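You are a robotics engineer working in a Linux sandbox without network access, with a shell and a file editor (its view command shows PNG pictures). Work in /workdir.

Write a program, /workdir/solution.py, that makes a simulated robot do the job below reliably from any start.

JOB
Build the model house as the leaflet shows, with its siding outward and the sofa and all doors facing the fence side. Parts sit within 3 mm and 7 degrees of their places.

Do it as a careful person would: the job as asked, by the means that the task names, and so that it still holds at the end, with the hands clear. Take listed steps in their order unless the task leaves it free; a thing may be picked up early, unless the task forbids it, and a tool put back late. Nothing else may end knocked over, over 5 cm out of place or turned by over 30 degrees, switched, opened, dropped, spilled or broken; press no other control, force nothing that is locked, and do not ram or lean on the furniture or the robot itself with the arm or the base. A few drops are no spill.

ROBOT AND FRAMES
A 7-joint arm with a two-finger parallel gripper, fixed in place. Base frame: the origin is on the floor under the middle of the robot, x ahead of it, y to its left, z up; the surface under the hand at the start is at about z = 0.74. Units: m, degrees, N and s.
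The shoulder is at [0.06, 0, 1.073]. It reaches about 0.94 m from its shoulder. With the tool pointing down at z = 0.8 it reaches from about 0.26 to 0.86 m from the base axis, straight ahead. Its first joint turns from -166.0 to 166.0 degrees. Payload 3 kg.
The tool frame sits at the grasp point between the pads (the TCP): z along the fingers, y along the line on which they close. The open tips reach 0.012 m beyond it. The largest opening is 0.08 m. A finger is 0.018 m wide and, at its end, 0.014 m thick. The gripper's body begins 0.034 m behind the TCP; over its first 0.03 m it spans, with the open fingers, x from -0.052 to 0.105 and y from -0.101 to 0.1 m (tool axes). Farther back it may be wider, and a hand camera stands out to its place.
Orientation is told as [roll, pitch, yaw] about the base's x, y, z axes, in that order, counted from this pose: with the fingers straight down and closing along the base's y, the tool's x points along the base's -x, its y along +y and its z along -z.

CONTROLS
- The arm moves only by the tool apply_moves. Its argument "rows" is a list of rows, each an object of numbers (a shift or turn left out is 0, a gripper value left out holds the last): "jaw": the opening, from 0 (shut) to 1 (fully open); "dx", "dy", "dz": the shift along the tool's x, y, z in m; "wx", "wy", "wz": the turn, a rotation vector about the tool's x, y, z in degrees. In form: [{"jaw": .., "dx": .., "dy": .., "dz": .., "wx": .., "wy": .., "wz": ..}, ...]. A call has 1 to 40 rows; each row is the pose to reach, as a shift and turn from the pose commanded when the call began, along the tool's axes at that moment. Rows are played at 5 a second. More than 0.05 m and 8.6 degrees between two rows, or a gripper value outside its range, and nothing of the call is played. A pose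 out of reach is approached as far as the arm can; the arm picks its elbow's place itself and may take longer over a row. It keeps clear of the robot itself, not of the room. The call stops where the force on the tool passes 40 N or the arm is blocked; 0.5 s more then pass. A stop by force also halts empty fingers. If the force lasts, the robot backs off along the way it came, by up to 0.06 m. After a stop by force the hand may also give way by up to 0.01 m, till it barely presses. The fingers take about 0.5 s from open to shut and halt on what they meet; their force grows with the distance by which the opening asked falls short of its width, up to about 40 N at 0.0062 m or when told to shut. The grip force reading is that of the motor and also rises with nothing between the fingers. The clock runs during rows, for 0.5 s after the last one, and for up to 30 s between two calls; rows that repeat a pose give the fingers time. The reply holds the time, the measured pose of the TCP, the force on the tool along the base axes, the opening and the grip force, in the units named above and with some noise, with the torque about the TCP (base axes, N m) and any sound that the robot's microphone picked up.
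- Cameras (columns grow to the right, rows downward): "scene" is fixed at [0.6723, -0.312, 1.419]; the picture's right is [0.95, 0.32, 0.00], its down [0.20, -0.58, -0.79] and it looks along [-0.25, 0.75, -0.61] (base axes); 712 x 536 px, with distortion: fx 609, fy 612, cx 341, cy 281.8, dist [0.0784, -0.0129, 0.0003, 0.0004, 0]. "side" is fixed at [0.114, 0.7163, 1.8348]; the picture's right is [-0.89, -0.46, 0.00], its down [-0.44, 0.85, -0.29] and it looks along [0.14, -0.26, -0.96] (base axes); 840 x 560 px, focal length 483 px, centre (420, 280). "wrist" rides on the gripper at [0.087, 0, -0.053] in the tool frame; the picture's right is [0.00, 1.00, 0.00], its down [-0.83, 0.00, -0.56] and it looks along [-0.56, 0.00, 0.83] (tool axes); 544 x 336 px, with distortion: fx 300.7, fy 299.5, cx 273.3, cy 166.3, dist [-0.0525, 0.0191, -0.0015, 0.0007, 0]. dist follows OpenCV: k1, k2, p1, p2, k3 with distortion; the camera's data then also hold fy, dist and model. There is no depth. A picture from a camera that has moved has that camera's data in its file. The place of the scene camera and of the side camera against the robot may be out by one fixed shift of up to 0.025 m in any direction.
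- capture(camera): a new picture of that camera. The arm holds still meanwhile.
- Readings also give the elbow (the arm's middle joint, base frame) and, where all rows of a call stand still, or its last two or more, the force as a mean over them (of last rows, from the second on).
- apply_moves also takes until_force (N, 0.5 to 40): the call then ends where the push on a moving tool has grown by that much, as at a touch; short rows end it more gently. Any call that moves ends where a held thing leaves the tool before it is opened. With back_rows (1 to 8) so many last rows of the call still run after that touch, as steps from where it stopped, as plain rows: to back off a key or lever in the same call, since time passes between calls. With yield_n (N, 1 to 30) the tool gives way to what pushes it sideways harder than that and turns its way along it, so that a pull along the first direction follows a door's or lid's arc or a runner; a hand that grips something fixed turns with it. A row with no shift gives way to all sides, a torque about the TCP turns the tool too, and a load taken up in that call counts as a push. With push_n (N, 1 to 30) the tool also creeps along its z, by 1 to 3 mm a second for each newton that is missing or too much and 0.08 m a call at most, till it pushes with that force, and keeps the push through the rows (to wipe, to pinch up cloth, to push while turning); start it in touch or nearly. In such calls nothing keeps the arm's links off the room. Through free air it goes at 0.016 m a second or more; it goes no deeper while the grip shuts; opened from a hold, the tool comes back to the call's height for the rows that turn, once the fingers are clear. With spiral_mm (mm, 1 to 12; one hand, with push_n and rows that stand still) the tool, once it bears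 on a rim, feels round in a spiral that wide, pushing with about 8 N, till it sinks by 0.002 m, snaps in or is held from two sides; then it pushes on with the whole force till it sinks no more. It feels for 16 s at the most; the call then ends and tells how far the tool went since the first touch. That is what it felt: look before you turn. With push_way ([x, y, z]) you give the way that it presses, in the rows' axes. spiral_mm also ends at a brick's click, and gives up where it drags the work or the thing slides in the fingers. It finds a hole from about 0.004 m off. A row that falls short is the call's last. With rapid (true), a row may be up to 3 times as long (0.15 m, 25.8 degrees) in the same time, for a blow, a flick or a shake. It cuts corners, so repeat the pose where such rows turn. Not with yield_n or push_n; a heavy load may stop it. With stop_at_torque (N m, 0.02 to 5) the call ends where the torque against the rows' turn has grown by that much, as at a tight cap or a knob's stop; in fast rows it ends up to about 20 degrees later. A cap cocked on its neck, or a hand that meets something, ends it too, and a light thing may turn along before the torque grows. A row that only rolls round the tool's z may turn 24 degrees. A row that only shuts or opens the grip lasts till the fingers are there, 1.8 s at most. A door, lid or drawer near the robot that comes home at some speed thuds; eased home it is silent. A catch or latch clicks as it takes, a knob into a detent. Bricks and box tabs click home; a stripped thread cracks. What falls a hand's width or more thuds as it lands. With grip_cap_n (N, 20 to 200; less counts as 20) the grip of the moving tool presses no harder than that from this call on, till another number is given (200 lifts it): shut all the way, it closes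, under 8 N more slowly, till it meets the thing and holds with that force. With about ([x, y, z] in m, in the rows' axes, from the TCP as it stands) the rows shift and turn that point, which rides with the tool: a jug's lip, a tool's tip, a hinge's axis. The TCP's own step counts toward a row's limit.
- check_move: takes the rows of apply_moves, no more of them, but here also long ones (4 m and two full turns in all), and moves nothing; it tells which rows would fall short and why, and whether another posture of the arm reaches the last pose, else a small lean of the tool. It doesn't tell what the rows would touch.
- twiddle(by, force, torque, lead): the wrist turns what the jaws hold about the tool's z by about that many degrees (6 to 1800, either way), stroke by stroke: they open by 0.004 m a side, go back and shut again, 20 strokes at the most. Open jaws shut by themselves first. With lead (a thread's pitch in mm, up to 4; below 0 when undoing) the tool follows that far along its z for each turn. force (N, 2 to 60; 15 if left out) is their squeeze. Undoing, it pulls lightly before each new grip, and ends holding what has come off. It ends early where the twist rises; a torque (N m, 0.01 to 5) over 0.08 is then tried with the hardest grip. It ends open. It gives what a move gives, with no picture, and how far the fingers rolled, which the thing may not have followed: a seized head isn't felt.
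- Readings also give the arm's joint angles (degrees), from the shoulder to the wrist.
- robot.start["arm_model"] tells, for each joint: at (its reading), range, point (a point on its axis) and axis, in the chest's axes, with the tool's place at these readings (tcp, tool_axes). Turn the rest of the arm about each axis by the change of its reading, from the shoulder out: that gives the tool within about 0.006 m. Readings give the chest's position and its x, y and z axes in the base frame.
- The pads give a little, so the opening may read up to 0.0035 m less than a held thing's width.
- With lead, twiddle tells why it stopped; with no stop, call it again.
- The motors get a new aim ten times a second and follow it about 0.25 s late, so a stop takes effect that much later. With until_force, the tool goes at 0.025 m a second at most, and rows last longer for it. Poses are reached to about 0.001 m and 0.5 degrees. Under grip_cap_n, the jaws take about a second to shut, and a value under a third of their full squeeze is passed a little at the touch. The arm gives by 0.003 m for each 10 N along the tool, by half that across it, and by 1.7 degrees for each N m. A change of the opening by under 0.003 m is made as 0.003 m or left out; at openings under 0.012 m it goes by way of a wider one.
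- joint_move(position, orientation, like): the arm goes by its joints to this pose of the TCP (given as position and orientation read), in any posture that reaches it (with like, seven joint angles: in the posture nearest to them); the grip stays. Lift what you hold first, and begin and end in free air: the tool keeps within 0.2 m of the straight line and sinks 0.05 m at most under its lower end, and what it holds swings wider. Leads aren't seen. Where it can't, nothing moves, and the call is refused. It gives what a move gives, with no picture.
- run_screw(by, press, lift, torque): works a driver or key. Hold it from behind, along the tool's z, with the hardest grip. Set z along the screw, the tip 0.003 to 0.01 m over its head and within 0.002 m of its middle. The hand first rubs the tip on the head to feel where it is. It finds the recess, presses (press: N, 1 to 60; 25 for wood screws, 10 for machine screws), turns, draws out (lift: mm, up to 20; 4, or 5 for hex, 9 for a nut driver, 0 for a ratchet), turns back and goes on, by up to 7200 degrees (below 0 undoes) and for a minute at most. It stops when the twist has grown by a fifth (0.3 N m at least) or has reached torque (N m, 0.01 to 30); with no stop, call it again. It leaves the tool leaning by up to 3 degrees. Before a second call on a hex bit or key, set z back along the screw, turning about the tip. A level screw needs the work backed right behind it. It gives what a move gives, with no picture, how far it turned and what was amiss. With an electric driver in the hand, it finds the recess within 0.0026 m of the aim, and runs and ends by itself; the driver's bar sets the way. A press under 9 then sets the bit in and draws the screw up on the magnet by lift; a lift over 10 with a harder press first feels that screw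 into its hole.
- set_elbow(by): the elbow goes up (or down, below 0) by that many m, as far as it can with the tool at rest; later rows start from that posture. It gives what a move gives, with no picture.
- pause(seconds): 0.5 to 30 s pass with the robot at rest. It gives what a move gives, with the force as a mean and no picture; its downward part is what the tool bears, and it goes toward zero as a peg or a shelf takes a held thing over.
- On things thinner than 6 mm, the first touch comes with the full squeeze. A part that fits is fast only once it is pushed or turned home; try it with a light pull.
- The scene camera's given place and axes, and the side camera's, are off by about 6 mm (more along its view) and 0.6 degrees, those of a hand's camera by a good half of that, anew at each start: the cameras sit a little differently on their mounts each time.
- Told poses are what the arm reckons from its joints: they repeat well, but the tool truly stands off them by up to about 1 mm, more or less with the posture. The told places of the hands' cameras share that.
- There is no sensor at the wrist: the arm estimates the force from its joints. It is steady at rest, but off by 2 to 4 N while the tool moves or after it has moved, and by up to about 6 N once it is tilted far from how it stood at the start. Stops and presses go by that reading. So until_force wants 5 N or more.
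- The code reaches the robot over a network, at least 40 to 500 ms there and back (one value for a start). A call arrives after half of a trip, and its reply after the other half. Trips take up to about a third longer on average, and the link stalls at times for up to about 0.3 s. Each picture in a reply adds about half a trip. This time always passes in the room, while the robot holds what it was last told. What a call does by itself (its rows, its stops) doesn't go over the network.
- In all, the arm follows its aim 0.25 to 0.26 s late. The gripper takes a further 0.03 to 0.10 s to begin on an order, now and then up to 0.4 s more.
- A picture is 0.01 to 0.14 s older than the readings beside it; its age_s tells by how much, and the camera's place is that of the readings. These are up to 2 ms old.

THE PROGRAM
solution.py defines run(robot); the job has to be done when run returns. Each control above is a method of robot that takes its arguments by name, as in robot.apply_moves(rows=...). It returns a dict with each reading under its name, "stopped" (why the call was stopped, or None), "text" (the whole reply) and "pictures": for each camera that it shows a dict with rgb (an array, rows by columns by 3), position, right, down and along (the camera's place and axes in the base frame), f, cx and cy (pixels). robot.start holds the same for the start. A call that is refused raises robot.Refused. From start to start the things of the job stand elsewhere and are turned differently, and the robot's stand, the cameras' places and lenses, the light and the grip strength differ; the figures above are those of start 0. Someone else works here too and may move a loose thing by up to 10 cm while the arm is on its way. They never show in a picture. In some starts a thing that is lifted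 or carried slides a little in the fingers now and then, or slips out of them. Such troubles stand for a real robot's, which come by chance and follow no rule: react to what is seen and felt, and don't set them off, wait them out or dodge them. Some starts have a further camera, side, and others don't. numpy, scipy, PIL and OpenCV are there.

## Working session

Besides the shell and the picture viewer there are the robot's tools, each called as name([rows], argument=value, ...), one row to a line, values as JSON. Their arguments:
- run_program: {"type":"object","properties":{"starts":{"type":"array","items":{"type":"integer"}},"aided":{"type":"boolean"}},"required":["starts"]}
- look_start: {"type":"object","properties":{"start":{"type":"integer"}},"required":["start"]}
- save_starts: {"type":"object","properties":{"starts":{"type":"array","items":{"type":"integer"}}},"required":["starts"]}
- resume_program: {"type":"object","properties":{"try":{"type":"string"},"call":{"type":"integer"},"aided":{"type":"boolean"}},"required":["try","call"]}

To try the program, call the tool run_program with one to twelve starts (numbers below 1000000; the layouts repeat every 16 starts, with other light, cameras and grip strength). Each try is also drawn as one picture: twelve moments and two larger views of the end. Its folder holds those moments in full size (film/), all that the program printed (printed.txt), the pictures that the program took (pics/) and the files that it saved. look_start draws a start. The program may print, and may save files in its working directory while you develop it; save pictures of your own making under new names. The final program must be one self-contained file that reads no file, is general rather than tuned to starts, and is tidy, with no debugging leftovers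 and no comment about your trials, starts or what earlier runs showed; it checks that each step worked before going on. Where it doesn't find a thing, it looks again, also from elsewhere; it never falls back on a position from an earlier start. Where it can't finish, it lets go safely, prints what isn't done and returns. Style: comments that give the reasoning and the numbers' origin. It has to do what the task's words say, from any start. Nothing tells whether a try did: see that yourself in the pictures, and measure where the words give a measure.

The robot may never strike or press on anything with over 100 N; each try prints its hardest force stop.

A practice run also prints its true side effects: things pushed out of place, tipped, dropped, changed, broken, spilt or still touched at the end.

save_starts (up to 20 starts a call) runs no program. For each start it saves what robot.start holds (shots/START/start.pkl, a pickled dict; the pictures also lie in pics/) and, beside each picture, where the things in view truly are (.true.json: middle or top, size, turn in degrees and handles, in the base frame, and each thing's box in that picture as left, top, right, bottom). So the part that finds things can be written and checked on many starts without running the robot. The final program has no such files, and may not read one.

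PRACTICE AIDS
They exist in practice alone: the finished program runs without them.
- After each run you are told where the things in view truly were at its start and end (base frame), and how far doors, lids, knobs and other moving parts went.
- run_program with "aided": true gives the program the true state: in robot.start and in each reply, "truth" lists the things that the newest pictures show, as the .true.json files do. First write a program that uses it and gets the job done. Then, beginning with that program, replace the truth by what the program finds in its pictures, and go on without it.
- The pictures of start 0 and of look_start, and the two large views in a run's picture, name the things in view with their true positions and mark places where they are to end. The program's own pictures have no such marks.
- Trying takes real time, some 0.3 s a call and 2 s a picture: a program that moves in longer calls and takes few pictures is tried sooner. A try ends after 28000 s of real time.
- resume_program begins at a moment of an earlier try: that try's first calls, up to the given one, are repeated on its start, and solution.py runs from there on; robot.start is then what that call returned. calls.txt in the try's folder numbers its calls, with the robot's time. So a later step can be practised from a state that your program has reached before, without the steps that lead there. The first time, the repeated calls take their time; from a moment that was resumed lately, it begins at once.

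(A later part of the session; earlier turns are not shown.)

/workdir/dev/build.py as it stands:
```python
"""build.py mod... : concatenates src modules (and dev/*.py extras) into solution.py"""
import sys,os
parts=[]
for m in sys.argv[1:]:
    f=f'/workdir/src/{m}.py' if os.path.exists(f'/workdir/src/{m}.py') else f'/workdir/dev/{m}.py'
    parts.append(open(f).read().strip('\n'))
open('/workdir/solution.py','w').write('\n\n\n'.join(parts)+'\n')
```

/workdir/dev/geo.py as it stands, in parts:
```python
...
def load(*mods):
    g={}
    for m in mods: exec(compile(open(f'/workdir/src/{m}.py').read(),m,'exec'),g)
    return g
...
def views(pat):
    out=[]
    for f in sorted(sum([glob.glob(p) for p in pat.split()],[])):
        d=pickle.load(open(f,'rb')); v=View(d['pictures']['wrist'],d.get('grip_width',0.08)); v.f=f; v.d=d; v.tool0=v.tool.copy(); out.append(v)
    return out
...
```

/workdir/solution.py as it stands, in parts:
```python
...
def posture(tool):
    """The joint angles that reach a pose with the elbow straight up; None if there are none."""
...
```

run_program(starts=[0,1,2,3,4,5,6,7,8,9,10,11], aided=true)

```text
start 0: the program ran to its end; ended at 33 s after 26 calls; force stops 0; side effects: none; picture: runs/008_start0/film.png
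truly, at the start (base frame, m): garden base middle [0.279, 0.522, 0.75], turned -49.0 degrees; end wall middle [-0.067, 0.662, 0.789], turned -48.0 degrees; end wall middle [-0.033, 0.692, 0.789], turned -48.0 degrees; window wall middle [0.0, 0.722, 0.785], turned -48.0 degrees; door wall middle [-0.1, 0.632, 0.785], turned -48.0 degrees; fence panel middle [0.021, 0.801, 0.768], turned -48.0 degrees; fence panel middle [0.081, 0.734, 0.768], turned -48.0 degrees; model sofa middle [0.013, 0.53, 0.753], turned -120.0 degrees; model water heater middle [0.213, 0.342, 0.763], turned 147.0 degrees; attic floor middle [0.787, 0.31, 0.753], turned -36.0 degrees; house roof middle [0.48, 0.347, 0.768], turned -44.0 degrees; chimney middle [0.367, 0.302, 0.761], turned 49.0 degrees; model garage middle [0.623, 0.244, 0.762], turned -53.0 degrees; garage roof middle [0.625, 0.429, 0.748], turned -157.0 degrees; model pool middle [0.163, 0.398, 0.75], turned 86.0 degrees; model doghouse middle [0.423, 0.262, 0.755], turned -95.0 degrees
truly, at the end (base frame, m): garden base middle [0.279, 0.522, 0.75], turned -49.0 degrees; end wall middle [-0.067, 0.662, 0.789], turned -48.0 degrees; end wall middle [-0.033, 0.692, 0.789], turned -48.0 degrees; window wall middle [0.0, 0.722, 0.785], turned -48.0 degrees; door wall middle [-0.1, 0.632, 0.785], turned -48.0 degrees; fence panel middle [0.021, 0.801, 0.768], turned -48.0 degrees; fence panel middle [0.081, 0.734, 0.768], turned -48.0 degrees; model sofa middle [0.013, 0.53, 0.753], turned -120.0 degrees; model water heater middle [0.213, 0.342, 0.763], turned 147.0 degrees; attic floor middle [0.787, 0.31, 0.753], turned -36.0 degrees; house roof middle [0.48, 0.347, 0.768], turned -44.0 degrees; chimney middle [0.367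, 0.302, 0.761], turned 49.0 degrees; model garage middle [0.623, 0.244, 0.762], turned -53.0 degrees; garage roof middle [0.625, 0.429, 0.748], turned -157.0 degrees; model pool middle [0.163, 0.398, 0.75], turned 86.0 degrees; model doghouse middle [0.423, 0.262, 0.755], turned -95.0 degrees
base [0.26781817 0.5082006  0.76      ] 67.75890394943745
True None [ 39. -38. -18. 149. -10.  78.  10.] [ 18. -36.   0. 149.  -0.  77.   0.] [0.001  0.2849] 3.6
True None [ 57. -36.  -5. 149.  -3.  77.   3.] [ 51. -36.   0. 149.  -0.  77.   0.] [0.001  0.2302] 6.4
True None [ 75. -36.   8. 149.   5.  77.  -4.] [ 85. -36.   0. 149.   0.  77.   0.] [0.0015 0.1174] 9.8
True None [163. -47. -38. 148. -24.  83.  24.] [118. -36.   0. 149.   0.  77.   0.] [0.0004 0.1017] 14.7
False None [164. -46. -39. 147. -23.  83.  24.] [120.  -2.   0. 117.   0.  71.   0.] [0.2008 4.5528] 17.3
True None [137.  -3. -51. 117.  -2.  71.   2.] [ 85.  -2.   0. 117.  -0.  71.   0.] [0.001  0.2573] 20.8
True None [122.  -5. -70. 117.  -5.  71.   4.] [ 51.  -2.   0. 117.   0.  71.   0.] [0.0006 0.4194] 24.2
True None [104. -17. -82. 116. -16.  73.  13.] [ 16.  -2.   0. 117.   0.  71.   0.] [0.0011 0.3711] 28.1
True None [ 157.  -37.  -83.  129.  -59.   56. -112.] [  67.   -3.    0.  133.  -13.   36. -141.] [0.001  0.2862] 37.0
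True None [ 163.  -31. -101.  127.  -39.   54.  -56.] [ 59.   6.   0. 129.  -0.  45. -83.] [0.0008 0.4214] 39.9
False None [164. -57. -90. 124. -62.  72.  -3.] [ 76.   8.   0. 127.   0.  45.  88.] [  0.1231 119.0416] 42.0
False None [164. -56. -90. 124. -62.  72.  -3.] [ 68.  15.   0. 111.  -0.  73.   0.] [ 0.0461 43.0665] 44.0

start 1: the program ran to its end; ended at 42 s after 26 calls; force stops 0; side effects: none; picture: runs/008_start1/film.png
truly, at the start (base frame, m): garden base middle [0.348, 0.436, 0.75], turned -47.0 degrees; end wall middle [0.064, 0.606, 0.789], turned -29.0 degrees; end wall middle [0.086, 0.646, 0.789], turned -29.0 degrees; window wall middle [0.108, 0.685, 0.785], turned -29.0 degrees; door wall middle [0.042, 0.567, 0.785], turned -29.0 degrees; fence panel middle [0.102, 0.766, 0.768], turned -29.0 degrees; fence panel middle [0.18, 0.723, 0.768], turned -29.0 degrees; model sofa middle [0.354, 0.107, 0.753], turned 75.0 degrees; model water heater middle [0.245, 0.318, 0.763], turned 59.0 degrees; attic floor middle [0.794, 0.217, 0.753], turned 44.0 degrees; house roof middle [0.449, 0.157, 0.768], turned -41.0 degrees; chimney middle [0.286, 0.256, 0.761], turned 37.0 degrees; model garage middle [0.437, 0.014, 0.762], turned -149.0 degrees; garage roof middle [0.581, 0.025, 0.748], turned 154.0 degrees; model pool middle [0.194, 0.25, 0.75], turned -113.0 degrees; model doghouse middle [0.652, 0.277, 0.755], turned 163.0 degrees
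truly, at the end (base frame, m): garden base middle [0.348, 0.436, 0.75], turned -47.0 degrees; end wall middle [0.064, 0.606, 0.789], turned -29.0 degrees; end wall middle [0.086, 0.646, 0.789], turned -29.0 degrees; window wall middle [0.108, 0.685, 0.785], turned -29.0 degrees; door wall middle [0.042, 0.567, 0.785], turned -29.0 degrees; fence panel middle [0.102, 0.766, 0.768], turned -29.0 degrees; fence panel middle [0.18, 0.723, 0.768], turned -29.0 degrees; model sofa middle [0.354, 0.107, 0.753], turned 75.0 degrees; model water heater middle [0.245, 0.318, 0.763], turned 59.0 degrees; attic floor middle [0.794, 0.217, 0.753], turned 44.0 degrees; house roof middle [0.449, 0.157, 0.768], turned -41.0 degrees; chimney middle [0.286, 0.256, 0.761], turned 37.0 degrees; model garage middle [0.437, 0.014, 0.762], turned -149.0 degrees; garage roof middle [0.581, 0.025, 0.748], turned 154.0 degrees; model pool middle [0.194, 0.25, 0.75], turned -113.0 degrees; model doghouse middle [0.652, 0.277, 0.755], turned 163.0 degrees
base [0.35990207 0.42809251 0.76      ] 54.986668405905114
True None [  6. -36.  -1. 149.  -1.  77.   1.] [  5. -36.   0. 149.  -0.  77.   0.] [3.000e-04 3.318e-01] 2.8
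True None [ 25. -37.  12. 149.   6.  78.  -6.] [ 38. -36.   0. 149.  -0.  77.   0.] [0.0005 0.1138] 6.6
True None [ 44. -40.  24. 149.  14.  79. -14.] [ 72. -36.   0. 149.  -0.  77.   0.] [0.0006 0.2072] 10.0
True None [ 82. -38.  20. 149.  11.  78. -12.] [105. -36.   0. 149.   0.  77.   0.] [0.0005 0.1642] 14.1
True None [ 78.  -2.  28. 117.   1.  71.  -1.] [107.  -2.   0. 117.   0.  71.   0.] [0.0006 0.3033] 17.6
True None [ 59.  -2.  13. 117.   0.  71.  -0.] [ 72.  -2.   0. 117.   0.  71.   0.] [0.0006 0.1665] 21.0
True None [ 40.  -2.  -2. 117.   0.  71.  -0.] [ 38.  -2.   0. 117.  -0.  71.   0.] [0.0006 0.245 ] 24.6
True None [ 21.  -2. -18. 117.  -0.  71.   0.] [  3.  -2.   0. 117.   0.  71.   0.] [0.0009 0.1802] 28.0
True None [  55.   -7.   -1.  138.  -14.   36. -141.] [  54.   -7.    0.  138.  -13.   35. -141.] [0.0003 0.1249] 36.9
True None [ 49.   2.  -3. 134.   0.  44. -84.] [ 46.   3.   0. 134.  -0.  43. -84.] [0.0003 0.2846] 41.2
True None [ 59.   4.   5. 133.  -0.  44.  89.] [ 64.   4.   0. 133.   0.  44.  89.] [0.0002 0.1599] 47.2
True None [ 48.  11.   7. 117.  -1.  71.   1.] [ 55.  11.   0. 117.   0.  71.   0.] [0.0006 0.1579] 52.0

start 2: the program ran to its end; ended at 47 s after 26 calls; force stops 0; side effects: none; picture: runs/008_start2/film.png
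truly, at the start (base frame, m): garden base middle [0.275, 0.456, 0.75], turned -55.0 degrees; end wall middle [-0.009, 0.635, 0.789], turned -39.0 degrees; end wall middle [0.019, 0.67, 0.789], turned -39.0 degrees; window wall middle [0.047, 0.705, 0.785], turned -39.0 degrees; door wall middle [-0.037, 0.599, 0.785], turned -39.0 degrees; fence panel middle [0.054, 0.786, 0.768], turned -39.0 degrees; fence panel middle [0.125, 0.73, 0.768], turned -39.0 degrees; model sofa middle [0.009, 0.468, 0.753], turned 41.0 degrees; model water heater middle [0.62, 0.226, 0.763], turned -45.0 degrees; attic floor middle [0.515, 0.281, 0.753], turned -51.0 degrees; house roof middle [0.381, 0.149, 0.768], turned 133.0 degrees; chimney middle [0.532, 0.403, 0.761], turned 4.0 degrees; model garage middle [0.648, 0.152, 0.762], turned 141.0 degrees; garage roof middle [0.775, 0.294, 0.748], turned 20.0 degrees; model pool middle [0.159, 0.315, 0.75], turned 21.0 degrees; model doghouse middle [0.537, 0.112, 0.755], turned -139.0 degrees
truly, at the end (base frame, m): garden base middle [0.275, 0.456, 0.75], turned -55.0 degrees; end wall middle [-0.009, 0.635, 0.789], turned -39.0 degrees; end wall middle [0.019, 0.67, 0.789], turned -39.0 degrees; window wall middle [0.047, 0.705, 0.785], turned -39.0 degrees; door wall middle [-0.037, 0.599, 0.785], turned -39.0 degrees; fence panel middle [0.054, 0.786, 0.768], turned -39.0 degrees; fence panel middle [0.125, 0.73, 0.768], turned -39.0 degrees; model sofa middle [0.009, 0.468, 0.753], turned 41.0 degrees; model water heater middle [0.62, 0.226, 0.763], turned -45.0 degrees; attic floor middle [0.515, 0.281, 0.753], turned -51.0 degrees; house roof middle [0.381, 0.149, 0.768], turned 133.0 degrees; chimney middle [0.532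, 0.403, 0.761], turned 4.0 degrees; model garage middle [0.648, 0.152, 0.762], turned 141.0 degrees; garage roof middle [0.775, 0.294, 0.748], turned 20.0 degrees; model pool middle [0.159, 0.315, 0.75], turned 21.0 degrees; model doghouse middle [0.537, 0.112, 0.755], turned -139.0 degrees
base [0.26160374 0.47048711 0.76      ] 66.8048655186118
True None [ 23. -36.  -6. 149.  -3.  77.   3.] [ 17. -36.   0. 149.  -0.  77.   0.] [0.0006 0.3528] 3.5
True None [ 42. -36.   7. 149.   4.  77.  -4.] [ 50. -36.   0. 149.   0.  77.   0.] [0.0009 0.3576] 7.6
True None [ 61. -38.  20. 149.  11.  78. -12.] [ 84. -36.   0. 149.   0.  77.   0.] [0.0005 0.0957] 11.3
True None [159. -45. -36. 148. -22.  82.  23.] [117. -36.   0. 149.   0.  77.   0.] [0.0004 0.3192] 16.8
True None [141.  -2. -22. 117.  -1.  71.   0.] [119.  -2.   0. 117.   0.  71.   0.] [0.001  0.3256] 20.3
True None [117.  -2. -33. 117.  -1.  71.   1.] [ 84.  -2.   0. 117.  -0.  71.   0.] [0.0004 0.1491] 23.7
True None [ 94.  -2. -44. 117.  -2.  71.   1.] [ 50.  -2.   0. 117.   0.  71.   0.] [0.0011 0.1528] 28.1
True None [ 83.  -4. -67. 117.  -4.  71.   3.] [ 15.  -2.   0. 117.  -0.  71.   0.] [0.0007 0.2122] 32.3
True None [ 134.  -22.  -66.  138.  -42.   44. -121.] [  66.   -9.    0.  140.  -14.   35. -141.] [0.0004 0.0957] 42.2
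True None [134.   4. -76. 136.   5.  43. -88.] [ 58.   1.   0. 136.  -0.  43. -84.] [0.0002 0.1649] 47.5
True None [145.   5. -69. 135.   7.  43.  84.] [ 76.   2.   0. 135.   0.  43.  89.] [0.0004 0.3438] 54.3
True None [118.  15. -54. 119.  12.  72.  -9.] [ 67.   9.   0. 119.   0.  70.   0.] [0.0004 0.1358] 58.3

start 3: the program ran to its end; ended at 39 s after 25 calls; force stops 0; side effects: none; picture: runs/008_start3/film.png
truly, at the start (base frame, m): garden base middle [0.333, 0.487, 0.75], turned -46.0 degrees; end wall middle [0.084, 0.72, 0.789], turned -54.0 degrees; end wall middle [0.12, 0.747, 0.789], turned -54.0 degrees; window wall middle [0.157, 0.773, 0.785], turned -54.0 degrees; door wall middle [0.048, 0.693, 0.785], turned -54.0 degrees; fence panel middle [0.185, 0.85, 0.768], turned -54.0 degrees; fence panel middle [0.238, 0.777, 0.768], turned -54.0 degrees; model sofa middle [0.134, 0.42, 0.753], turned -65.0 degrees; model water heater middle [0.046, 0.474, 0.763], turned -138.0 degrees; attic floor middle [0.783, 0.393, 0.753], turned 134.0 degrees; house roof middle [0.534, 0.311, 0.768], turned -119.0 degrees; chimney middle [0.426, 0.097, 0.761], turned 148.0 degrees; model garage middle [0.692, 0.155, 0.762], turned 58.0 degrees; garage roof middle [0.41, 0.168, 0.748], turned -46.0 degrees; model pool middle [0.221, 0.336, 0.75], turned -104.0 degrees; model doghouse middle [0.65, 0.266, 0.755], turned 94.0 degrees
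truly, at the end (base frame, m): garden base middle [0.333, 0.487, 0.75], turned -46.0 degrees; end wall middle [0.084, 0.72, 0.789], turned -54.0 degrees; end wall middle [0.12, 0.747, 0.789], turned -54.0 degrees; window wall middle [0.157, 0.773, 0.785], turned -54.0 degrees; door wall middle [0.048, 0.693, 0.785], turned -54.0 degrees; fence panel middle [0.185, 0.85, 0.768], turned -54.0 degrees; fence panel middle [0.238, 0.777, 0.768], turned -54.0 degrees; model sofa middle [0.134, 0.42, 0.753], turned -65.0 degrees; model water heater middle [0.046, 0.474, 0.763], turned -138.0 degrees; attic floor middle [0.783, 0.393, 0.753], turned 134.0 degrees; house roof middle [0.534, 0.311, 0.768], turned -119.0 degrees; chimney middle [0.426, 0.097, 0.761], turned 148.0 degrees; model garage middle [0.692, 0.155, 0.762], turned 58.0 degrees; garage roof middle [0.41, 0.168, 0.748], turned -46.0 degrees; model pool middle [0.221, 0.336, 0.75], turned -104.0 degrees; model doghouse middle [0.65, 0.266, 0.755], turned 94.0 degrees
base [0.33197845 0.50792145 0.76      ] 61.832132981133036
True None [128. -38. -15. 149.  -8.  78.   8.] [112. -36.   0. 149.  -0.  77.   0.] [0.001  0.1905] 5.2
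True None [110. -41. -27. 149. -16.  80.  16.] [ 79. -36.   0. 149.  -0.  77.   0.] [0.0002 0.1867] 8.1
True None [ 90. -46. -38. 148. -23.  83.  24.] [ 45. -36.   0. 149.  -0.  77.   0.] [3.000e-04 3.237e-01] 11.1
True None [ 68. -54. -46. 147. -31.  88.  32.] [ 12. -36.   0. 149.   0.  77.   0.] [0.0008 0.1513] 13.6
True None [101. -25. -82. 116. -25.  76.  19.] [ 10.  -2.   0. 117.  -0.  71.   0.] [0.0006 0.3594] 16.2
True None [131. -15. -81. 116. -15.  73.  12.] [ 45.  -2.   0. 117.   0.  71.   0.] [0.0006 0.2443] 18.8
True None [141.  -4. -61. 117.  -4.  71.   3.] [ 79.  -2.   0. 117.   0.  71.   0.] [0.0005 0.3179] 22.3
True None [142.  -2. -27. 117.  -1.  71.   1.] [114.  -2.   0. 117.   0.  71.   0.] [0.0002 0.1127] 26.3
True None [ 133.    4.  -72.  128.   -6.   37. -146.] [  61.    1.    0.  128.  -13.   37. -141.] [0.0003 0.1927] 31.2
True None [ 117.   25.  -66.  122.   30.   51. -103.] [ 54.  10.   0. 123.  -0.  46. -83.] [0.0006 0.252 ] 35.4
True None [106.  14. -37. 122.  12.  48.  80.] [ 70.  12.   0. 122.   0.  47.  88.] [0.0004 0.1383] 40.8
True None [ 87.  22. -28. 104.   9.  76.  -7.] [ 62.  20.   0. 105.  -0.  75.   0.] [0.0005 0.2394] 45.4

start 4: the program ran to its end; ended at 33 s after 26 calls; force stops 0; side effects: none; picture: runs/008_start4/film.png
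truly, at the start (base frame, m): garden base middle [0.369, 0.486, 0.75], turned -44.0 degrees; end wall middle [0.055, 0.634, 0.789], turned -27.0 degrees; end wall middle [0.075, 0.674, 0.789], turned -27.0 degrees; window wall middle [0.096, 0.714, 0.785], turned -27.0 degrees; door wall middle [0.034, 0.594, 0.785], turned -27.0 degrees; fence panel middle [0.087, 0.795, 0.768], turned -27.0 degrees; fence panel middle [0.167, 0.754, 0.768], turned -27.0 degrees; model sofa middle [0.112, 0.46, 0.753], turned -50.0 degrees; model water heater middle [0.422, 0.088, 0.763], turned -48.0 degrees; attic floor middle [0.608, 0.306, 0.753], turned -34.0 degrees; house roof middle [0.496, 0.221, 0.768], turned -46.0 degrees; chimney middle [0.384, 0.273, 0.761], turned 85.0 degrees; model garage middle [0.612, 0.035, 0.762], turned -11.0 degrees; garage roof middle [0.386, 0.188, 0.748], turned 47.0 degrees; model pool middle [0.276, 0.328, 0.75], turned -35.0 degrees; model doghouse middle [0.591, 0.14, 0.755], turned -119.0 degrees
truly, at the end (base frame, m): garden base middle [0.369, 0.486, 0.75], turned -44.0 degrees; end wall middle [0.055, 0.634, 0.789], turned -27.0 degrees; end wall middle [0.075, 0.674, 0.789], turned -27.0 degrees; window wall middle [0.096, 0.714, 0.785], turned -27.0 degrees; door wall middle [0.034, 0.594, 0.785], turned -27.0 degrees; fence panel middle [0.087, 0.795, 0.768], turned -27.0 degrees; fence panel middle [0.167, 0.754, 0.768], turned -27.0 degrees; model sofa middle [0.112, 0.46, 0.753], turned -50.0 degrees; model water heater middle [0.422, 0.088, 0.763], turned -48.0 degrees; attic floor middle [0.608, 0.306, 0.753], turned -34.0 degrees; house roof middle [0.496, 0.221, 0.768], turned -46.0 degrees; chimney middle [0.384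, 0.273, 0.761], turned 85.0 degrees; model garage middle [0.612, 0.035, 0.762], turned -11.0 degrees; garage roof middle [0.386, 0.188, 0.748], turned 47.0 degrees; model pool middle [0.276, 0.328, 0.75], turned -35.0 degrees; model doghouse middle [0.591, 0.14, 0.755], turned -119.0 degrees
base [0.34454481 0.52439091 0.76      ] 61.51487269431455
True None [ 42. -40. -26. 149. -15.  79.  15.] [ 12. -36.   0. 149.   0.  77.   0.] [0.0002 0.1854] 4.8
True None [ 60. -37. -14. 149.  -8.  78.   8.] [ 45. -36.   0. 149.   0.  77.   0.] [0.0004 0.2538] 8.4
True None [ 80. -36.  -1. 149.  -1.  77.   1.] [ 79. -36.   0. 149.  -0.  77.   0.] [0.0007 0.2885] 12.0
True None [128. -38. -14. 149.  -8.  78.   8.] [112. -36.   0. 149.   0.  77.   0.] [0.0003 0.2351] 15.0
True None [128.  -2. -14. 117.  -0.  71.   0.] [114.  -2.   0. 117.  -0.  71.   0.] [0.0003 0.1944] 18.2
True None [112.  -2. -33. 117.  -1.  71.   1.] [ 79.  -2.   0. 117.  -0.  71.   0.] [0.0006 0.2414] 21.8
True None [ 95.  -3. -49. 117.  -2.  71.   2.] [ 45.  -2.   0. 117.  -0.  71.   0.] [0.0005 0.1459] 25.0
True None [ 81.  -5. -70. 117.  -5.  71.   4.] [ 10.  -2.   0. 117.   0.  71.   0.] [0.0007 0.3021] 28.6
True None [ 163.  -29.  -96.  121.  -50.   51. -118.] [  61.    5.    0.  124.  -13.   38. -142.] [0.0012 0.2266] 38.6
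True None [164. -53. -98. 114. -58.  70. -46.] [ 54.  14.   0. 119.  -0.  48. -83.] [0.0008 0.233 ] 42.9
False None [164. -69. -90. 114. -70.  82. -28.] [ 69.  15.   0. 117.   0.  48.  88.] [  0.1477 142.7854] 45.2
False None [164. -68. -90. 114. -69.  82. -26.] [62. 23.  0. 99. -0. 77.  0.] [ 0.0686 62.7383] 47.4

start 5: the program ran to its end; ended at 42 s after 26 calls; force stops 0; side effects: none; picture: runs/008_start5/film.png
truly, at the start (base frame, m): garden base middle [0.557, -0.172, 0.75], turned -136.0 degrees; end wall middle [0.687, 0.163, 0.789], turned -114.0 degrees; end wall middle [0.728, 0.144, 0.789], turned -114.0 degrees; window wall middle [0.769, 0.125, 0.785], turned -114.0 degrees; door wall middle [0.646, 0.181, 0.785], turned -114.0 degrees; fence panel middle [0.849, 0.138, 0.768], turned -114.0 degrees; fence panel middle [0.812, 0.056, 0.768], turned -114.0 degrees; model sofa middle [0.483, -0.006, 0.753], turned 113.0 degrees; model water heater middle [0.268, -0.157, 0.763], turned -69.0 degrees; attic floor middle [0.362, -0.528, 0.753], turned -95.0 degrees; house roof middle [0.268, -0.332, 0.768], turned -128.0 degrees; chimney middle [0.212, -0.169, 0.761], turned 28.0 degrees; model garage middle [0.153, -0.277, 0.762], turned 146.0 degrees; garage roof middle [0.054, -0.38, 0.748], turned -89.0 degrees; model pool middle [0.514, 0.079, 0.75], turned 105.0 degrees; model doghouse middle [0.131, -0.473, 0.755], turned 68.0 degrees
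truly, at the end (base frame, m): garden base middle [0.557, -0.172, 0.75], turned -136.0 degrees; end wall middle [0.687, 0.163, 0.789], turned -114.0 degrees; end wall middle [0.728, 0.144, 0.789], turned -114.0 degrees; window wall middle [0.769, 0.125, 0.785], turned -114.0 degrees; door wall middle [0.646, 0.181, 0.785], turned -114.0 degrees; fence panel middle [0.849, 0.138, 0.768], turned -114.0 degrees; fence panel middle [0.812, 0.056, 0.768], turned -114.0 degrees; model sofa middle [0.483, -0.006, 0.753], turned 113.0 degrees; model water heater middle [0.268, -0.157, 0.763], turned -69.0 degrees; attic floor middle [0.362, -0.528, 0.753], turned -95.0 degrees; house roof middle [0.268, -0.332, 0.768], turned -128.0 degrees; chimney middle [0.212, -0.169, 0.761], turned 28.0 degrees; model garage middle [0.153, -0.277, 0.762], turned 146.0 degrees; garage roof middle [0.054, -0.38, 0.748], turned -89.0 degrees; model pool middle [0.514, 0.079, 0.75], turned 105.0 degrees; model doghouse middle [0.131, -0.473, 0.755], turned 68.0 degrees
base [ 0.57694631 -0.15775431  0.76      ] -16.970394410288602
True None [-36. -41. -27. 149. -16.  80.  16.] [-67. -36.   0. 149.   0.  77.   0.] [0.0008 0.1097] 6.1
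True None [-16. -38. -16. 149.  -9.  78.   9.] [-34. -36.   0. 149.  -0.  77.   0.] [0.0007 0.1143] 9.7
True None [  3. -36.  -2. 149.  -1.  77.   2.] [  0. -36.   0. 149.   0.  77.   0.] [0.0013 0.2237] 13.4
True None [ 21. -37.  11. 149.   6.  77.  -6.] [ 33. -36.   0. 149.   0.  77.   0.] [0.0018 0.285 ] 16.4
True None [ 20.  -2.  15. 117.   0.  71.  -0.] [ 35.  -2.   0. 117.  -0.  71.   0.] [0.0012 0.3261] 19.4
True None [  2.  -2.  -2. 117.  -0.  71.   0.] [  0.  -2.   0. 117.   0.  71.   0.] [0.0005 0.1691] 22.0
True None [-15.  -2. -19. 117.  -1.  71.   0.] [-34.  -2.   0. 117.   0.  71.   0.] [0.0009 0.0312] 25.7
True None [-32.  -2. -37. 117.  -1.  71.   1.] [-69.  -2.   0. 117.   0.  71.   0.] [0.0005 0.1707] 29.5
True None [   5.   -5.  -23.  135.  -17.   36. -139.] [ -18.   -4.    0.  135.  -13.   36. -141.] [0.0008 0.1139] 38.0
True None [  0.   6. -26. 131.   3.  44. -86.] [-26.   5.   0. 131.  -0.  44. -83.] [0.0005 0.255 ] 41.3
True None [ 16.   7. -25. 129.   4.  45.  86.] [ -8.   6.   0. 129.   0.  45.  88.] [0.0007 0.1515] 48.7
True None [  7.  15. -25. 113.   6.  73.  -5.] [-17.  14.   0. 113.  -0.  72.   0.] [0.001  0.3402] 53.6

start 6: the program ran to its end; ended at 42 s after 26 calls; force stops 0; side effects: none; picture: runs/008_start6/film.png
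truly, at the start (base frame, m): garden base middle [0.56, 0.282, 0.75], turned 89.0 degrees; end wall middle [0.43, 0.623, 0.789], turned -90.0 degrees; end wall middle [0.475, 0.623, 0.789], turned -90.0 degrees; window wall middle [0.52, 0.623, 0.785], turned -90.0 degrees; door wall middle [0.385, 0.623, 0.785], turned -90.0 degrees; fence panel middle [0.588, 0.669, 0.768], turned -90.0 degrees; fence panel middle [0.588, 0.579, 0.768], turned -90.0 degrees; model sofa middle [0.33, 0.476, 0.753], turned -145.0 degrees; model water heater middle [0.377, 0.317, 0.763], turned 32.0 degrees; attic floor middle [0.612, 0.014, 0.753], turned -79.0 degrees; house roof middle [0.453, 0.022, 0.768], turned -3.0 degrees; chimney middle [0.341, 0.124, 0.761], turned -30.0 degrees; model garage middle [0.575, -0.203, 0.762], turned -51.0 degrees; garage roof middle [0.398, -0.199, 0.748], turned -172.0 degrees; model pool middle [0.351, 0.236, 0.75], turned 12.0 degrees; model doghouse middle [0.735, -0.177, 0.755], turned 125.0 degrees
truly, at the end (base frame, m): garden base middle [0.56, 0.282, 0.75], turned 89.0 degrees; end wall middle [0.43, 0.623, 0.789], turned -90.0 degrees; end wall middle [0.475, 0.623, 0.789], turned -90.0 degrees; window wall middle [0.52, 0.623, 0.785], turned -90.0 degrees; door wall middle [0.385, 0.623, 0.785], turned -90.0 degrees; fence panel middle [0.588, 0.669, 0.768], turned -90.0 degrees; fence panel middle [0.588, 0.579, 0.768], turned -90.0 degrees; model sofa middle [0.33, 0.476, 0.753], turned -145.0 degrees; model water heater middle [0.377, 0.317, 0.763], turned 32.0 degrees; attic floor middle [0.612, 0.014, 0.753], turned -79.0 degrees; house roof middle [0.453, 0.022, 0.768], turned -3.0 degrees; chimney middle [0.341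, 0.124, 0.761], turned -30.0 degrees; model garage middle [0.575, -0.203, 0.762], turned -51.0 degrees; garage roof middle [0.398, -0.199, 0.748], turned -172.0 degrees; model pool middle [0.351, 0.236, 0.75], turned 12.0 degrees; model doghouse middle [0.735, -0.177, 0.755], turned 125.0 degrees
base [0.62232533 0.29391693 0.76      ] 27.5952270215603
True None [  3. -39. -22. 149. -12.  79.  12.] [-22. -36.   0. 149.  -0.  77.   0.] [0.0007 0.2999] 4.1
True None [ 21. -36.  -9. 149.  -5.  77.   5.] [ 11. -36.   0. 149.   0.  77.   0.] [0.0006 0.2032] 7.8
True None [ 40. -36.   4. 149.   2.  77.  -2.] [ 45. -36.   0. 149.   0.  77.   0.] [0.0008 0.3525] 12.0
True None [ 58. -38.  17. 149.   9.  78.  -9.] [ 78. -36.   0. 149.   0.  77.   0.] [0.0015 0.229 ] 15.1
True None [ 54.  -2.  25. 117.   1.  71.  -0.] [ 80.  -2.   0. 117.  -0.  71.   0.] [0.0009 0.2306] 17.9
True None [ 36.  -2.   8. 117.   0.  71.  -0.] [ 45.  -2.   0. 117.   0.  71.   0.] [0.0008 0.1755] 21.7
True None [ 18.  -2.  -8. 117.  -0.  71.   0.] [ 11.  -2.   0. 117.   0.  71.   0.] [0.0008 0.1457] 25.6
True None [ -0.  -2. -24. 117.  -1.  71.   0.] [-24.  -2.   0. 117.  -0.  71.   0.] [0.001  0.3547] 29.4
True None [  31.   11.   -4.  116.  -11.   40. -143.] [  27.   11.    0.  116.  -12.   40. -142.] [0.0004 0.213 ] 36.4
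True None [ 32.  20. -13. 110.   5.  50. -86.] [ 20.  19.   0. 110.  -0.  50. -82.] [0.0005 0.1101] 41.1
True None [ 63.  23. -31. 108.  15.  52.  78.] [ 35.  20.   0. 109.   0.  51.  87.] [0.0007 0.1763] 48.2
True None [ 43.  31. -20.  88.   9.  81.  -6.] [28. 30.  0. 88.  0. 81.  0.] [0.0005 0.3017] 52.0

start 7: the program ran to its end; ended at 40 s after 25 calls; force stops 0; side effects: none; picture: runs/008_start7/film.png
truly, at the start (base frame, m): garden base middle [0.356, 0.479, 0.75], turned -44.0 degrees; end wall middle [0.0, 0.629, 0.789], turned -54.0 degrees; end wall middle [0.037, 0.656, 0.789], turned -54.0 degrees; window wall middle [0.074, 0.682, 0.785], turned -54.0 degrees; door wall middle [-0.036, 0.603, 0.785], turned -54.0 degrees; fence panel middle [0.103, 0.758, 0.768], turned -54.0 degrees; fence panel middle [0.155, 0.685, 0.768], turned -54.0 degrees; model sofa middle [0.294, 0.308, 0.753], turned 1.0 degrees; model water heater middle [0.162, 0.472, 0.763], turned -65.0 degrees; attic floor middle [0.625, 0.32, 0.753], turned 136.0 degrees; house roof middle [0.465, 0.205, 0.768], turned -126.0 degrees; chimney middle [0.533, 0.061, 0.761], turned -82.0 degrees; model garage middle [0.601, 0.171, 0.762], turned -135.0 degrees; garage roof middle [0.644, 0.067, 0.748], turned -73.0 degrees; model pool middle [0.164, 0.331, 0.75], turned 121.0 degrees; model doghouse middle [0.736, 0.247, 0.755], turned 15.0 degrees
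truly, at the end (base frame, m): garden base middle [0.356, 0.479, 0.75], turned -44.0 degrees; end wall middle [0.0, 0.629, 0.789], turned -54.0 degrees; end wall middle [0.037, 0.656, 0.789], turned -54.0 degrees; window wall middle [0.074, 0.682, 0.785], turned -54.0 degrees; door wall middle [-0.036, 0.603, 0.785], turned -54.0 degrees; fence panel middle [0.103, 0.758, 0.768], turned -54.0 degrees; fence panel middle [0.155, 0.685, 0.768], turned -54.0 degrees; model sofa middle [0.294, 0.308, 0.753], turned 1.0 degrees; model water heater middle [0.162, 0.472, 0.763], turned -65.0 degrees; attic floor middle [0.625, 0.32, 0.753], turned 136.0 degrees; house roof middle [0.465, 0.205, 0.768], turned -126.0 degrees; chimney middle [0.533, 0.061, 0.761], turned -82.0 degrees; model garage middle [0.601, 0.171, 0.762], turned -135.0 degrees; garage roof middle [0.644, 0.067, 0.748], turned -73.0 degrees; model pool middle [0.164, 0.331, 0.75], turned 121.0 degrees; model doghouse middle [0.736, 0.247, 0.755], turned 15.0 degrees
base [0.38188639 0.46282847 0.76      ] 55.18228876570942
True None [ 99. -36.   6. 149.   3.  77.  -3.] [105. -36.   0. 149.  -0.  77.   0.] [0.0003 0.1611] 4.2
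True None [ 80. -36.  -7. 149.  -4.  77.   4.] [ 72. -36.   0. 149.   0.  77.   0.] [0.0007 0.3069] 6.6
True None [ 62. -38. -21. 149. -12.  79.  12.] [ 38. -36.   0. 149.   0.  77.   0.] [0.0004 0.2526] 9.5
True None [ 42. -43. -32. 148. -18.  81.  19.] [  5. -36.   0. 149.   0.  77.   0.] [0.0006 0.364 ] 12.7
True None [ 52.  -2. -48. 117.  -2.  71.   1.] [  3.  -2.   0. 117.   0.  71.   0.] [0.0009 0.3848] 16.4
True None [ 65.  -2. -26. 117.  -1.  71.   1.] [ 38.  -2.   0. 117.  -0.  71.   0.] [0.0008 0.1374] 20.0
True None [ 85.  -2. -13. 117.  -1.  71.   1.] [ 72.  -2.   0. 117.  -0.  71.   0.] [0.0005 0.4418] 23.7
True None [ 98.  -2.   9. 117.   0.  71.   0.] [107.  -2.   0. 117.  -0.  71.   0.] [3.000e-04 3.217e-01] 27.9
True None [  84.   -1.  -30.  131.  -14.   36. -141.] [  54.   -1.    0.  131.  -13.   37. -141.] [0.0004 0.3362] 33.0
True None [ 83.  11. -37. 126.   9.  46. -89.] [ 47.   9.   0. 126.  -0.  45. -83.] [0.0007 0.2926] 38.1
True None [113.  15. -50. 124.  16.  48.  77.] [ 63.  10.   0. 124.   0.  46.  88.] [0.0006 0.1789] 44.6
True None [ 90.  22. -38. 107.  12.  75.  -9.] [ 55.  18.   0. 108.  -0.  74.   0.] [2.000e-04 2.348e-01] 49.7

start 8: the program ran to its end; ended at 48 s after 25 calls; force stops 0; side effects: none; picture: runs/008_start8/film.png
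truly, at the start (base frame, m): garden base middle [0.292, 0.506, 0.75], turned -45.0 degrees; end wall middle [0.006, 0.606, 0.789], turned -44.0 degrees; end wall middle [0.037, 0.639, 0.789], turned -44.0 degrees; window wall middle [0.068, 0.671, 0.785], turned -44.0 degrees; door wall middle [-0.025, 0.574, 0.785], turned -44.0 degrees; fence panel middle [0.082, 0.752, 0.768], turned -44.0 degrees; fence panel middle [0.147, 0.69, 0.768], turned -44.0 degrees; model sofa middle [-0.071, 0.526, 0.753], turned -111.0 degrees; model water heater middle [0.121, 0.399, 0.763], turned -135.0 degrees; attic floor middle [0.509, 0.352, 0.753], turned -40.0 degrees; house roof middle [0.431, 0.219, 0.768], turned -45.0 degrees; chimney middle [0.293, 0.166, 0.761], turned -56.0 degrees; model garage middle [0.673, 0.278, 0.762], turned 134.0 degrees; garage roof middle [0.626, 0.154, 0.748], turned 64.0 degrees; model pool middle [0.259, 0.275, 0.75], turned -70.0 degrees; model doghouse middle [0.772, 0.309, 0.755], turned -23.0 degrees
truly, at the end (base frame, m): garden base middle [0.292, 0.506, 0.75], turned -45.0 degrees; end wall middle [0.006, 0.606, 0.789], turned -44.0 degrees; end wall middle [0.037, 0.639, 0.789], turned -44.0 degrees; window wall middle [0.068, 0.671, 0.785], turned -44.0 degrees; door wall middle [-0.025, 0.574, 0.785], turned -44.0 degrees; fence panel middle [0.082, 0.752, 0.768], turned -44.0 degrees; fence panel middle [0.147, 0.69, 0.768], turned -44.0 degrees; model sofa middle [-0.071, 0.526, 0.753], turned -111.0 degrees; model water heater middle [0.121, 0.399, 0.763], turned -135.0 degrees; attic floor middle [0.509, 0.352, 0.753], turned -40.0 degrees; house roof middle [0.431, 0.219, 0.768], turned -45.0 degrees; chimney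 middle [0.293, 0.166, 0.761], turned -56.0 degrees; model garage middle [0.673, 0.278, 0.762], turned 134.0 degrees; garage roof middle [0.626, 0.154, 0.748], turned 64.0 degrees; model pool middle [0.259, 0.275, 0.75], turned -70.0 degrees; model doghouse middle [0.772, 0.309, 0.755], turned -23.0 degrees
base [0.30213289 0.51554051 0.76      ] 64.84205717401397
True None [148. -42. -29. 149. -17.  80.  17.] [115. -36.   0. 149.   0.  77.   0.] [0.0007 0.3061] 7.8
True None [125. -46. -37. 148. -22.  82.  23.] [ 82. -36.   0. 149.   0.  77.   0.] [0.0009 0.2955] 11.8
True None [102. -53. -45. 147. -29.  87.  30.] [ 48. -36.   0. 149.   0.  77.   0.] [0.0007 0.4874] 15.0
True None [ 79. -61. -50. 146. -36.  93.  38.] [ 15. -36.   0. 149.   0.  77.   0.] [0.0004 0.1984] 18.4
True None [110. -42. -80. 114. -39.  84.  29.] [ 13.  -2.   0. 117.   0.  71.   0.] [0.0009 0.3289] 22.2
True None [142. -36. -81. 115. -34.  81.  26.] [ 48.  -2.   0. 117.  -0.  71.   0.] [0.0007 0.2001] 26.6
True None [161.  -9. -77. 117.  -9.  72.   7.] [ 82.  -2.   0. 117.  -0.  71.   0.] [0.0004 0.2471] 30.4
True None [145.  -2. -27. 117.  -1.  71.   1.] [117.  -2.   0. 117.   0.  71.   0.] [2.000e-04 2.144e-01] 35.5
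True None [ 130.    0.  -66.  130.  -12.   37. -142.] [  64.    0.    0.  129.  -13.   37. -141.] [0.0008 0.2406] 41.9
True None [ 120.   22.  -65.  124.   26.   50. -101.] [ 57.   9.   0. 125.  -0.  46. -83.] [0.0004 0.1243] 47.0
True None [140.  30. -71. 121.  36.  54.  64.] [ 73.  11.   0. 123.   0.  46.  88.] [0.0006 0.141 ] 53.7
True None [111.  28. -52. 105.  20.  78. -15.] [ 65.  19.   0. 106.  -0.  74.   0.] [0.0004 0.1471] 57.2

start 9: the program ran to its end; ended at 40 s after 26 calls; force stops 0; side effects: none; picture: runs/008_start9/film.png
truly, at the start (base frame, m): garden base middle [0.5, 0.178, 0.75], turned 94.0 degrees; end wall middle [0.481, 0.501, 0.789], turned -82.0 degrees; end wall middle [0.526, 0.508, 0.789], turned -82.0 degrees; window wall middle [0.57, 0.515, 0.785], turned -82.0 degrees; door wall middle [0.437, 0.495, 0.785], turned -82.0 degrees; fence panel middle [0.631, 0.569, 0.768], turned -82.0 degrees; fence panel middle [0.644, 0.48, 0.768], turned -82.0 degrees; model sofa middle [0.274, 0.476, 0.753], turned 40.0 degrees; model water heater middle [0.297, 0.004, 0.763], turned 137.0 degrees; attic floor middle [0.558, -0.084, 0.753], turned -91.0 degrees; house roof middle [0.412, -0.089, 0.768], turned -85.0 degrees; chimney middle [0.308, -0.1, 0.761], turned 132.0 degrees; model garage middle [0.539, -0.308, 0.762], turned 116.0 degrees; garage roof middle [0.387, -0.264, 0.748], turned -63.0 degrees; model pool middle [0.309, 0.15, 0.75], turned -14.0 degrees; model doghouse middle [0.602, -0.188, 0.755], turned -113.0 degrees
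truly, at the end (base frame, m): garden base middle [0.5, 0.178, 0.75], turned 94.0 degrees; end wall middle [0.481, 0.501, 0.789], turned -82.0 degrees; end wall middle [0.526, 0.508, 0.789], turned -82.0 degrees; window wall middle [0.57, 0.515, 0.785], turned -82.0 degrees; door wall middle [0.437, 0.495, 0.785], turned -82.0 degrees; fence panel middle [0.631, 0.569, 0.768], turned -82.0 degrees; fence panel middle [0.644, 0.48, 0.768], turned -82.0 degrees; model sofa middle [0.274, 0.476, 0.753], turned 40.0 degrees; model water heater middle [0.297, 0.004, 0.763], turned 137.0 degrees; attic floor middle [0.558, -0.084, 0.753], turned -91.0 degrees; house roof middle [0.412, -0.089, 0.768], turned -85.0 degrees; chimney middle [0.308, -0.1, 0.761], turned 132.0 degrees; model garage middle [0.539, -0.308, 0.762], turned 116.0 degrees; garage roof middle [0.387, -0.264, 0.748], turned -63.0 degrees; model pool middle [0.309, 0.15, 0.75], turned -14.0 degrees; model doghouse middle [0.602, -0.188, 0.755], turned -113.0 degrees
base [0.53872017 0.19076103 0.76      ] 21.72635659298702
True None [  5. -41. -28. 149. -16.  80.  17.] [-28. -36.   0. 149.  -0.  77.   0.] [0.0004 0.1137] 2.7
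True None [ 23. -37. -16. 149.  -9.  78.   9.] [  5. -36.   0. 149.  -0.  77.   0.] [3.000e-04 3.379e-01] 5.1
True None [ 42. -36.  -3. 149.  -2.  77.   2.] [ 39. -36.   0. 149.   0.  77.   0.] [0.0007 0.4691] 8.3
True None [ 61. -37.  10. 149.   5.  77.  -6.] [ 72. -36.   0. 149.  -0.  77.   0.] [0.0007 0.3772] 10.8
True None [ 58.  -2.  15. 116.   0.  72.  -0.] [ 74.  -2.   0. 117.   0.  71.   0.] [0.001  0.4437] 13.0
True None [ 39.  -2.  -1. 117.  -0.  71.   0.] [ 39.  -2.   0. 117.  -0.  71.   0.] [0.0004 0.3046] 17.1
True None [ 21.  -2. -16. 117.  -0.  71.   0.] [  5.  -2.   0. 117.   0.  71.   0.] [0.0011 0.3088] 20.4
True None [  8.  -2. -38. 117.  -1.  71.   1.] [-30.  -2.   0. 117.   0.  71.   0.] [0.0013 0.2733] 23.3
True None [  47.  -10.  -26.  140.  -20.   36. -136.] [  21.   -9.    0.  140.  -13.   35. -141.] [0.0006 0.0743] 33.4
True None [ 40.   2. -27. 136.   1.  43. -84.] [ 13.   1.   0. 136.  -0.  43. -84.] [0.0007 0.1675] 37.1
True None [ 47.   3. -16. 134.   1.  43.  88.] [ 31.   2.   0. 134.   0.  43.  89.] [0.0004 0.137 ] 41.9
True None [ 37.  10. -15. 119.   2.  71.  -2.] [ 22.  10.   0. 119.   0.  71.   0.] [0.0009 0.2711] 46.8

start 10: the program ran to its end; ended at 40 s after 26 calls; force stops 0; side effects: none; picture: runs/008_start10/film.png
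truly, at the start (base frame, m): garden base middle [0.487, 0.083, 0.75], turned -77.0 degrees; end wall middle [0.422, 0.399, 0.789], turned -76.0 degrees; end wall middle [0.466, 0.41, 0.789], turned -76.0 degrees; window wall middle [0.51, 0.422, 0.785], turned -76.0 degrees; door wall middle [0.379, 0.388, 0.785], turned -76.0 degrees; fence panel middle [0.564, 0.482, 0.768], turned -76.0 degrees; fence panel middle [0.587, 0.395, 0.768], turned -76.0 degrees; model sofa middle [0.269, 0.438, 0.753], turned 121.0 degrees; model water heater middle [0.28, 0.045, 0.763], turned 54.0 degrees; attic floor middle [0.597, -0.217, 0.753], turned -71.0 degrees; house roof middle [0.405, -0.204, 0.768], turned -94.0 degrees; chimney middle [0.499, -0.209, 0.761], turned -120.0 degrees; model garage middle [0.631, -0.353, 0.762], turned 102.0 degrees; garage roof middle [0.296, -0.351, 0.748], turned 163.0 degrees; model pool middle [0.295, -0.221, 0.75], turned 105.0 degrees; model doghouse middle [0.465, -0.335, 0.755], turned 141.0 degrees
truly, at the end (base frame, m): garden base middle [0.487, 0.083, 0.75], turned -77.0 degrees; end wall middle [0.422, 0.399, 0.789], turned -76.0 degrees; end wall middle [0.466, 0.41, 0.789], turned -76.0 degrees; window wall middle [0.51, 0.422, 0.785], turned -76.0 degrees; door wall middle [0.379, 0.388, 0.785], turned -76.0 degrees; fence panel middle [0.564, 0.482, 0.768], turned -76.0 degrees; fence panel middle [0.587, 0.395, 0.768], turned -76.0 degrees; model sofa middle [0.269, 0.438, 0.753], turned 121.0 degrees; model water heater middle [0.28, 0.045, 0.763], turned 54.0 degrees; attic floor middle [0.597, -0.217, 0.753], turned -71.0 degrees; house roof middle [0.405, -0.204, 0.768], turned -94.0 degrees; chimney middle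 [0.499, -0.209, 0.761], turned -120.0 degrees; model garage middle [0.631, -0.353, 0.762], turned 102.0 degrees; garage roof middle [0.296, -0.351, 0.748], turned 163.0 degrees; model pool middle [0.295, -0.221, 0.75], turned 105.0 degrees; model doghouse middle [0.465, -0.335, 0.755], turned 141.0 degrees
base [0.46601129 0.08642969 0.76      ] 12.01745968447725
True None [-19. -38. -17. 149.  -9.  78.   9.] [-38. -36.   0. 149.   0.  77.   0.] [0.0004 0.2303] 3.4
True None [ -1. -36.  -3. 149.  -2.  77.   2.] [ -5. -36.   0. 149.   0.  77.   0.] [0.0007 0.3251] 6.7
True None [ 18. -36.  10. 149.   5.  77.  -5.] [ 29. -36.   0. 149.  -0.  77.   0.] [4.000e-04 4.113e-01] 9.7
True None [ 36. -39.  22. 149.  12.  79. -13.] [ 62. -36.   0. 149.  -0.  77.   0.] [2.000e-04 2.229e-01] 11.8
True None [ 32.  -2.  32. 117.   1.  71.  -1.] [ 64.  -2.   0. 117.   0.  71.   0.] [0.0008 0.1114] 15.2
True None [ 15.  -2.  14. 117.   1.  71.  -0.] [ 29.  -2.   0. 117.  -0.  71.   0.] [0.0014 0.2428] 19.1
True None [ -2.  -2.  -3. 117.   0.  71.  -0.] [ -5.  -2.   0. 117.   0.  71.   0.] [0.0013 0.3339] 22.8
True None [-19.  -2. -21. 117.  -0.  71.   0.] [-40.  -2.   0. 117.  -0.  71.   0.] [0.0011 0.3218] 26.9
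True None [  24.  -27.  -14.  156.  -24.   38. -134.] [  11.  -27.    0.  157.  -13.   36. -142.] [0.0006 0.1529] 35.0
True None [ 14. -15. -13. 154.  -6.  41. -82.] [  1. -14.   0. 154.  -0.  41. -86.] [3.000e-04 4.317e-01] 38.7
True None [  3. -14.  21. 152.   7.  41.  86.] [ 23. -13.   0. 153.   0.  41.  91.] [0.0006 0.3072] 44.6
True None [  4.  -6.   8. 139.   1.  66.  -1.] [ 12.  -6.   0. 139.   0.  66.   0.] [0.0007 0.3091] 49.2

start 11: the program ran to its end; ended at 43 s after 25 calls; force stops 0; side effects: none; picture: runs/008_start11/film.png
truly, at the start (base frame, m): garden base middle [0.559, 0.143, 0.75], turned -84.0 degrees; end wall middle [0.539, 0.456, 0.789], turned -75.0 degrees; end wall middle [0.583, 0.467, 0.789], turned -75.0 degrees; window wall middle [0.627, 0.479, 0.785], turned -75.0 degrees; door wall middle [0.496, 0.444, 0.785], turned -75.0 degrees; fence panel middle [0.681, 0.54, 0.768], turned -75.0 degrees; fence panel middle [0.704, 0.453, 0.768], turned -75.0 degrees; model sofa middle [0.39, 0.18, 0.753], turned -38.0 degrees; model water heater middle [0.384, 0.055, 0.763], turned 114.0 degrees; attic floor middle [0.714, -0.352, 0.753], turned 47.0 degrees; house roof middle [0.532, -0.172, 0.768], turned -100.0 degrees; chimney middle [0.736, -0.173, 0.761], turned -156.0 degrees; model garage middle [0.391, -0.247, 0.762], turned 74.0 degrees; garage roof middle [0.525, -0.361, 0.748], turned -94.0 degrees; model pool middle [0.416, -0.149, 0.75], turned 111.0 degrees; model doghouse middle [0.814, -0.142, 0.755], turned -100.0 degrees
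truly, at the end (base frame, m): garden base middle [0.559, 0.143, 0.75], turned -84.0 degrees; end wall middle [0.539, 0.456, 0.789], turned -75.0 degrees; end wall middle [0.583, 0.467, 0.789], turned -75.0 degrees; window wall middle [0.627, 0.479, 0.785], turned -75.0 degrees; door wall middle [0.496, 0.444, 0.785], turned -75.0 degrees; fence panel middle [0.681, 0.54, 0.768], turned -75.0 degrees; fence panel middle [0.704, 0.453, 0.768], turned -75.0 degrees; model sofa middle [0.39, 0.18, 0.753], turned -38.0 degrees; model water heater middle [0.384, 0.055, 0.763], turned 114.0 degrees; attic floor middle [0.714, -0.352, 0.753], turned 47.0 degrees; house roof middle [0.532, -0.172, 0.768], turned -100.0 degrees; chimney middle [0.736, -0.173, 0.761], turned -156.0 degrees; model garage middle [0.391, -0.247, 0.762], turned 74.0 degrees; garage roof middle [0.525, -0.361, 0.748], turned -94.0 degrees; model pool middle [0.416, -0.149, 0.75], turned 111.0 degrees; model doghouse middle [0.814, -0.142, 0.755], turned -100.0 degrees
base [0.60506237 0.11971439 0.76      ] 12.387431055968978
True None [ 53. -36.   9. 149.   5.  77.  -4.] [ 62. -36.   0. 149.  -0.  77.   0.] [0.0003 0.2873] 5.0
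True None [ 34. -36.  -4. 149.  -2.  77.   2.] [ 29. -36.   0. 149.  -0.  77.   0.] [0.0005 0.0991] 8.2
True None [ 15. -38. -17. 149.  -9.  78.  10.] [ -5. -36.   0. 149.   0.  77.   0.] [0.001  0.2444] 11.5
True None [ -4. -42. -29. 149. -16.  80.  17.] [-38. -36.   0. 149.   0.  77.   0.] [2.000e-04 3.391e-01] 15.0
True None [  4.  -2. -43. 117.  -2.  71.   1.] [-40.  -2.   0. 117.  -0.  71.   0.] [0.0004 0.1798] 18.5
True None [ 19.  -2. -23. 117.  -1.  71.   1.] [ -5.  -2.   0. 117.  -0.  71.   0.] [0.0007 0.2742] 22.5
True None [ 34.  -2.  -4. 117.  -0.  71.   0.] [ 29.  -2.   0. 117.   0.  71.   0.] [0.0004 0.2912] 25.7
True None [ 50.  -2.  15. 117.   0.  71.  -0.] [ 64.  -2.   0. 117.  -0.  71.   0.] [0.0011 0.2965] 29.4
True None [  37.   -2.  -26.  132.  -15.   36. -141.] [  11.   -2.    0.  132.  -13.   36. -141.] [0.0007 0.3389] 35.5
True None [ 32.   9. -28. 127.   6.  45. -87.] [  4.   8.   0. 127.  -0.  45. -83.] [0.0007 0.133 ] 40.8
True None [ 59.  11. -39. 126.  10.  46.  81.] [ 21.   9.   0. 126.   0.  46.  88.] [0.0005 0.1603] 48.6
True None [ 42.  19. -32. 109.   9.  74.  -7.] [ 12.  17.   0. 109.   0.  74.   0.] [0.0007 0.1053] 53.4
```

```bash
cd /workdir
python - <<'E'
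import pickle,cv2,numpy as np
ims=[p[0]['rgb'][::-1,::-1,::-1] for p in pickle.load(open('/workdir/runs/008_start6/views.pkl','rb'))]
cv2.imwrite('/tmp/a.png',np.vstack([np.hstack(ims[i*3:i*3+3]) for i in range(4)]))
E
```

```text
(no output)
```

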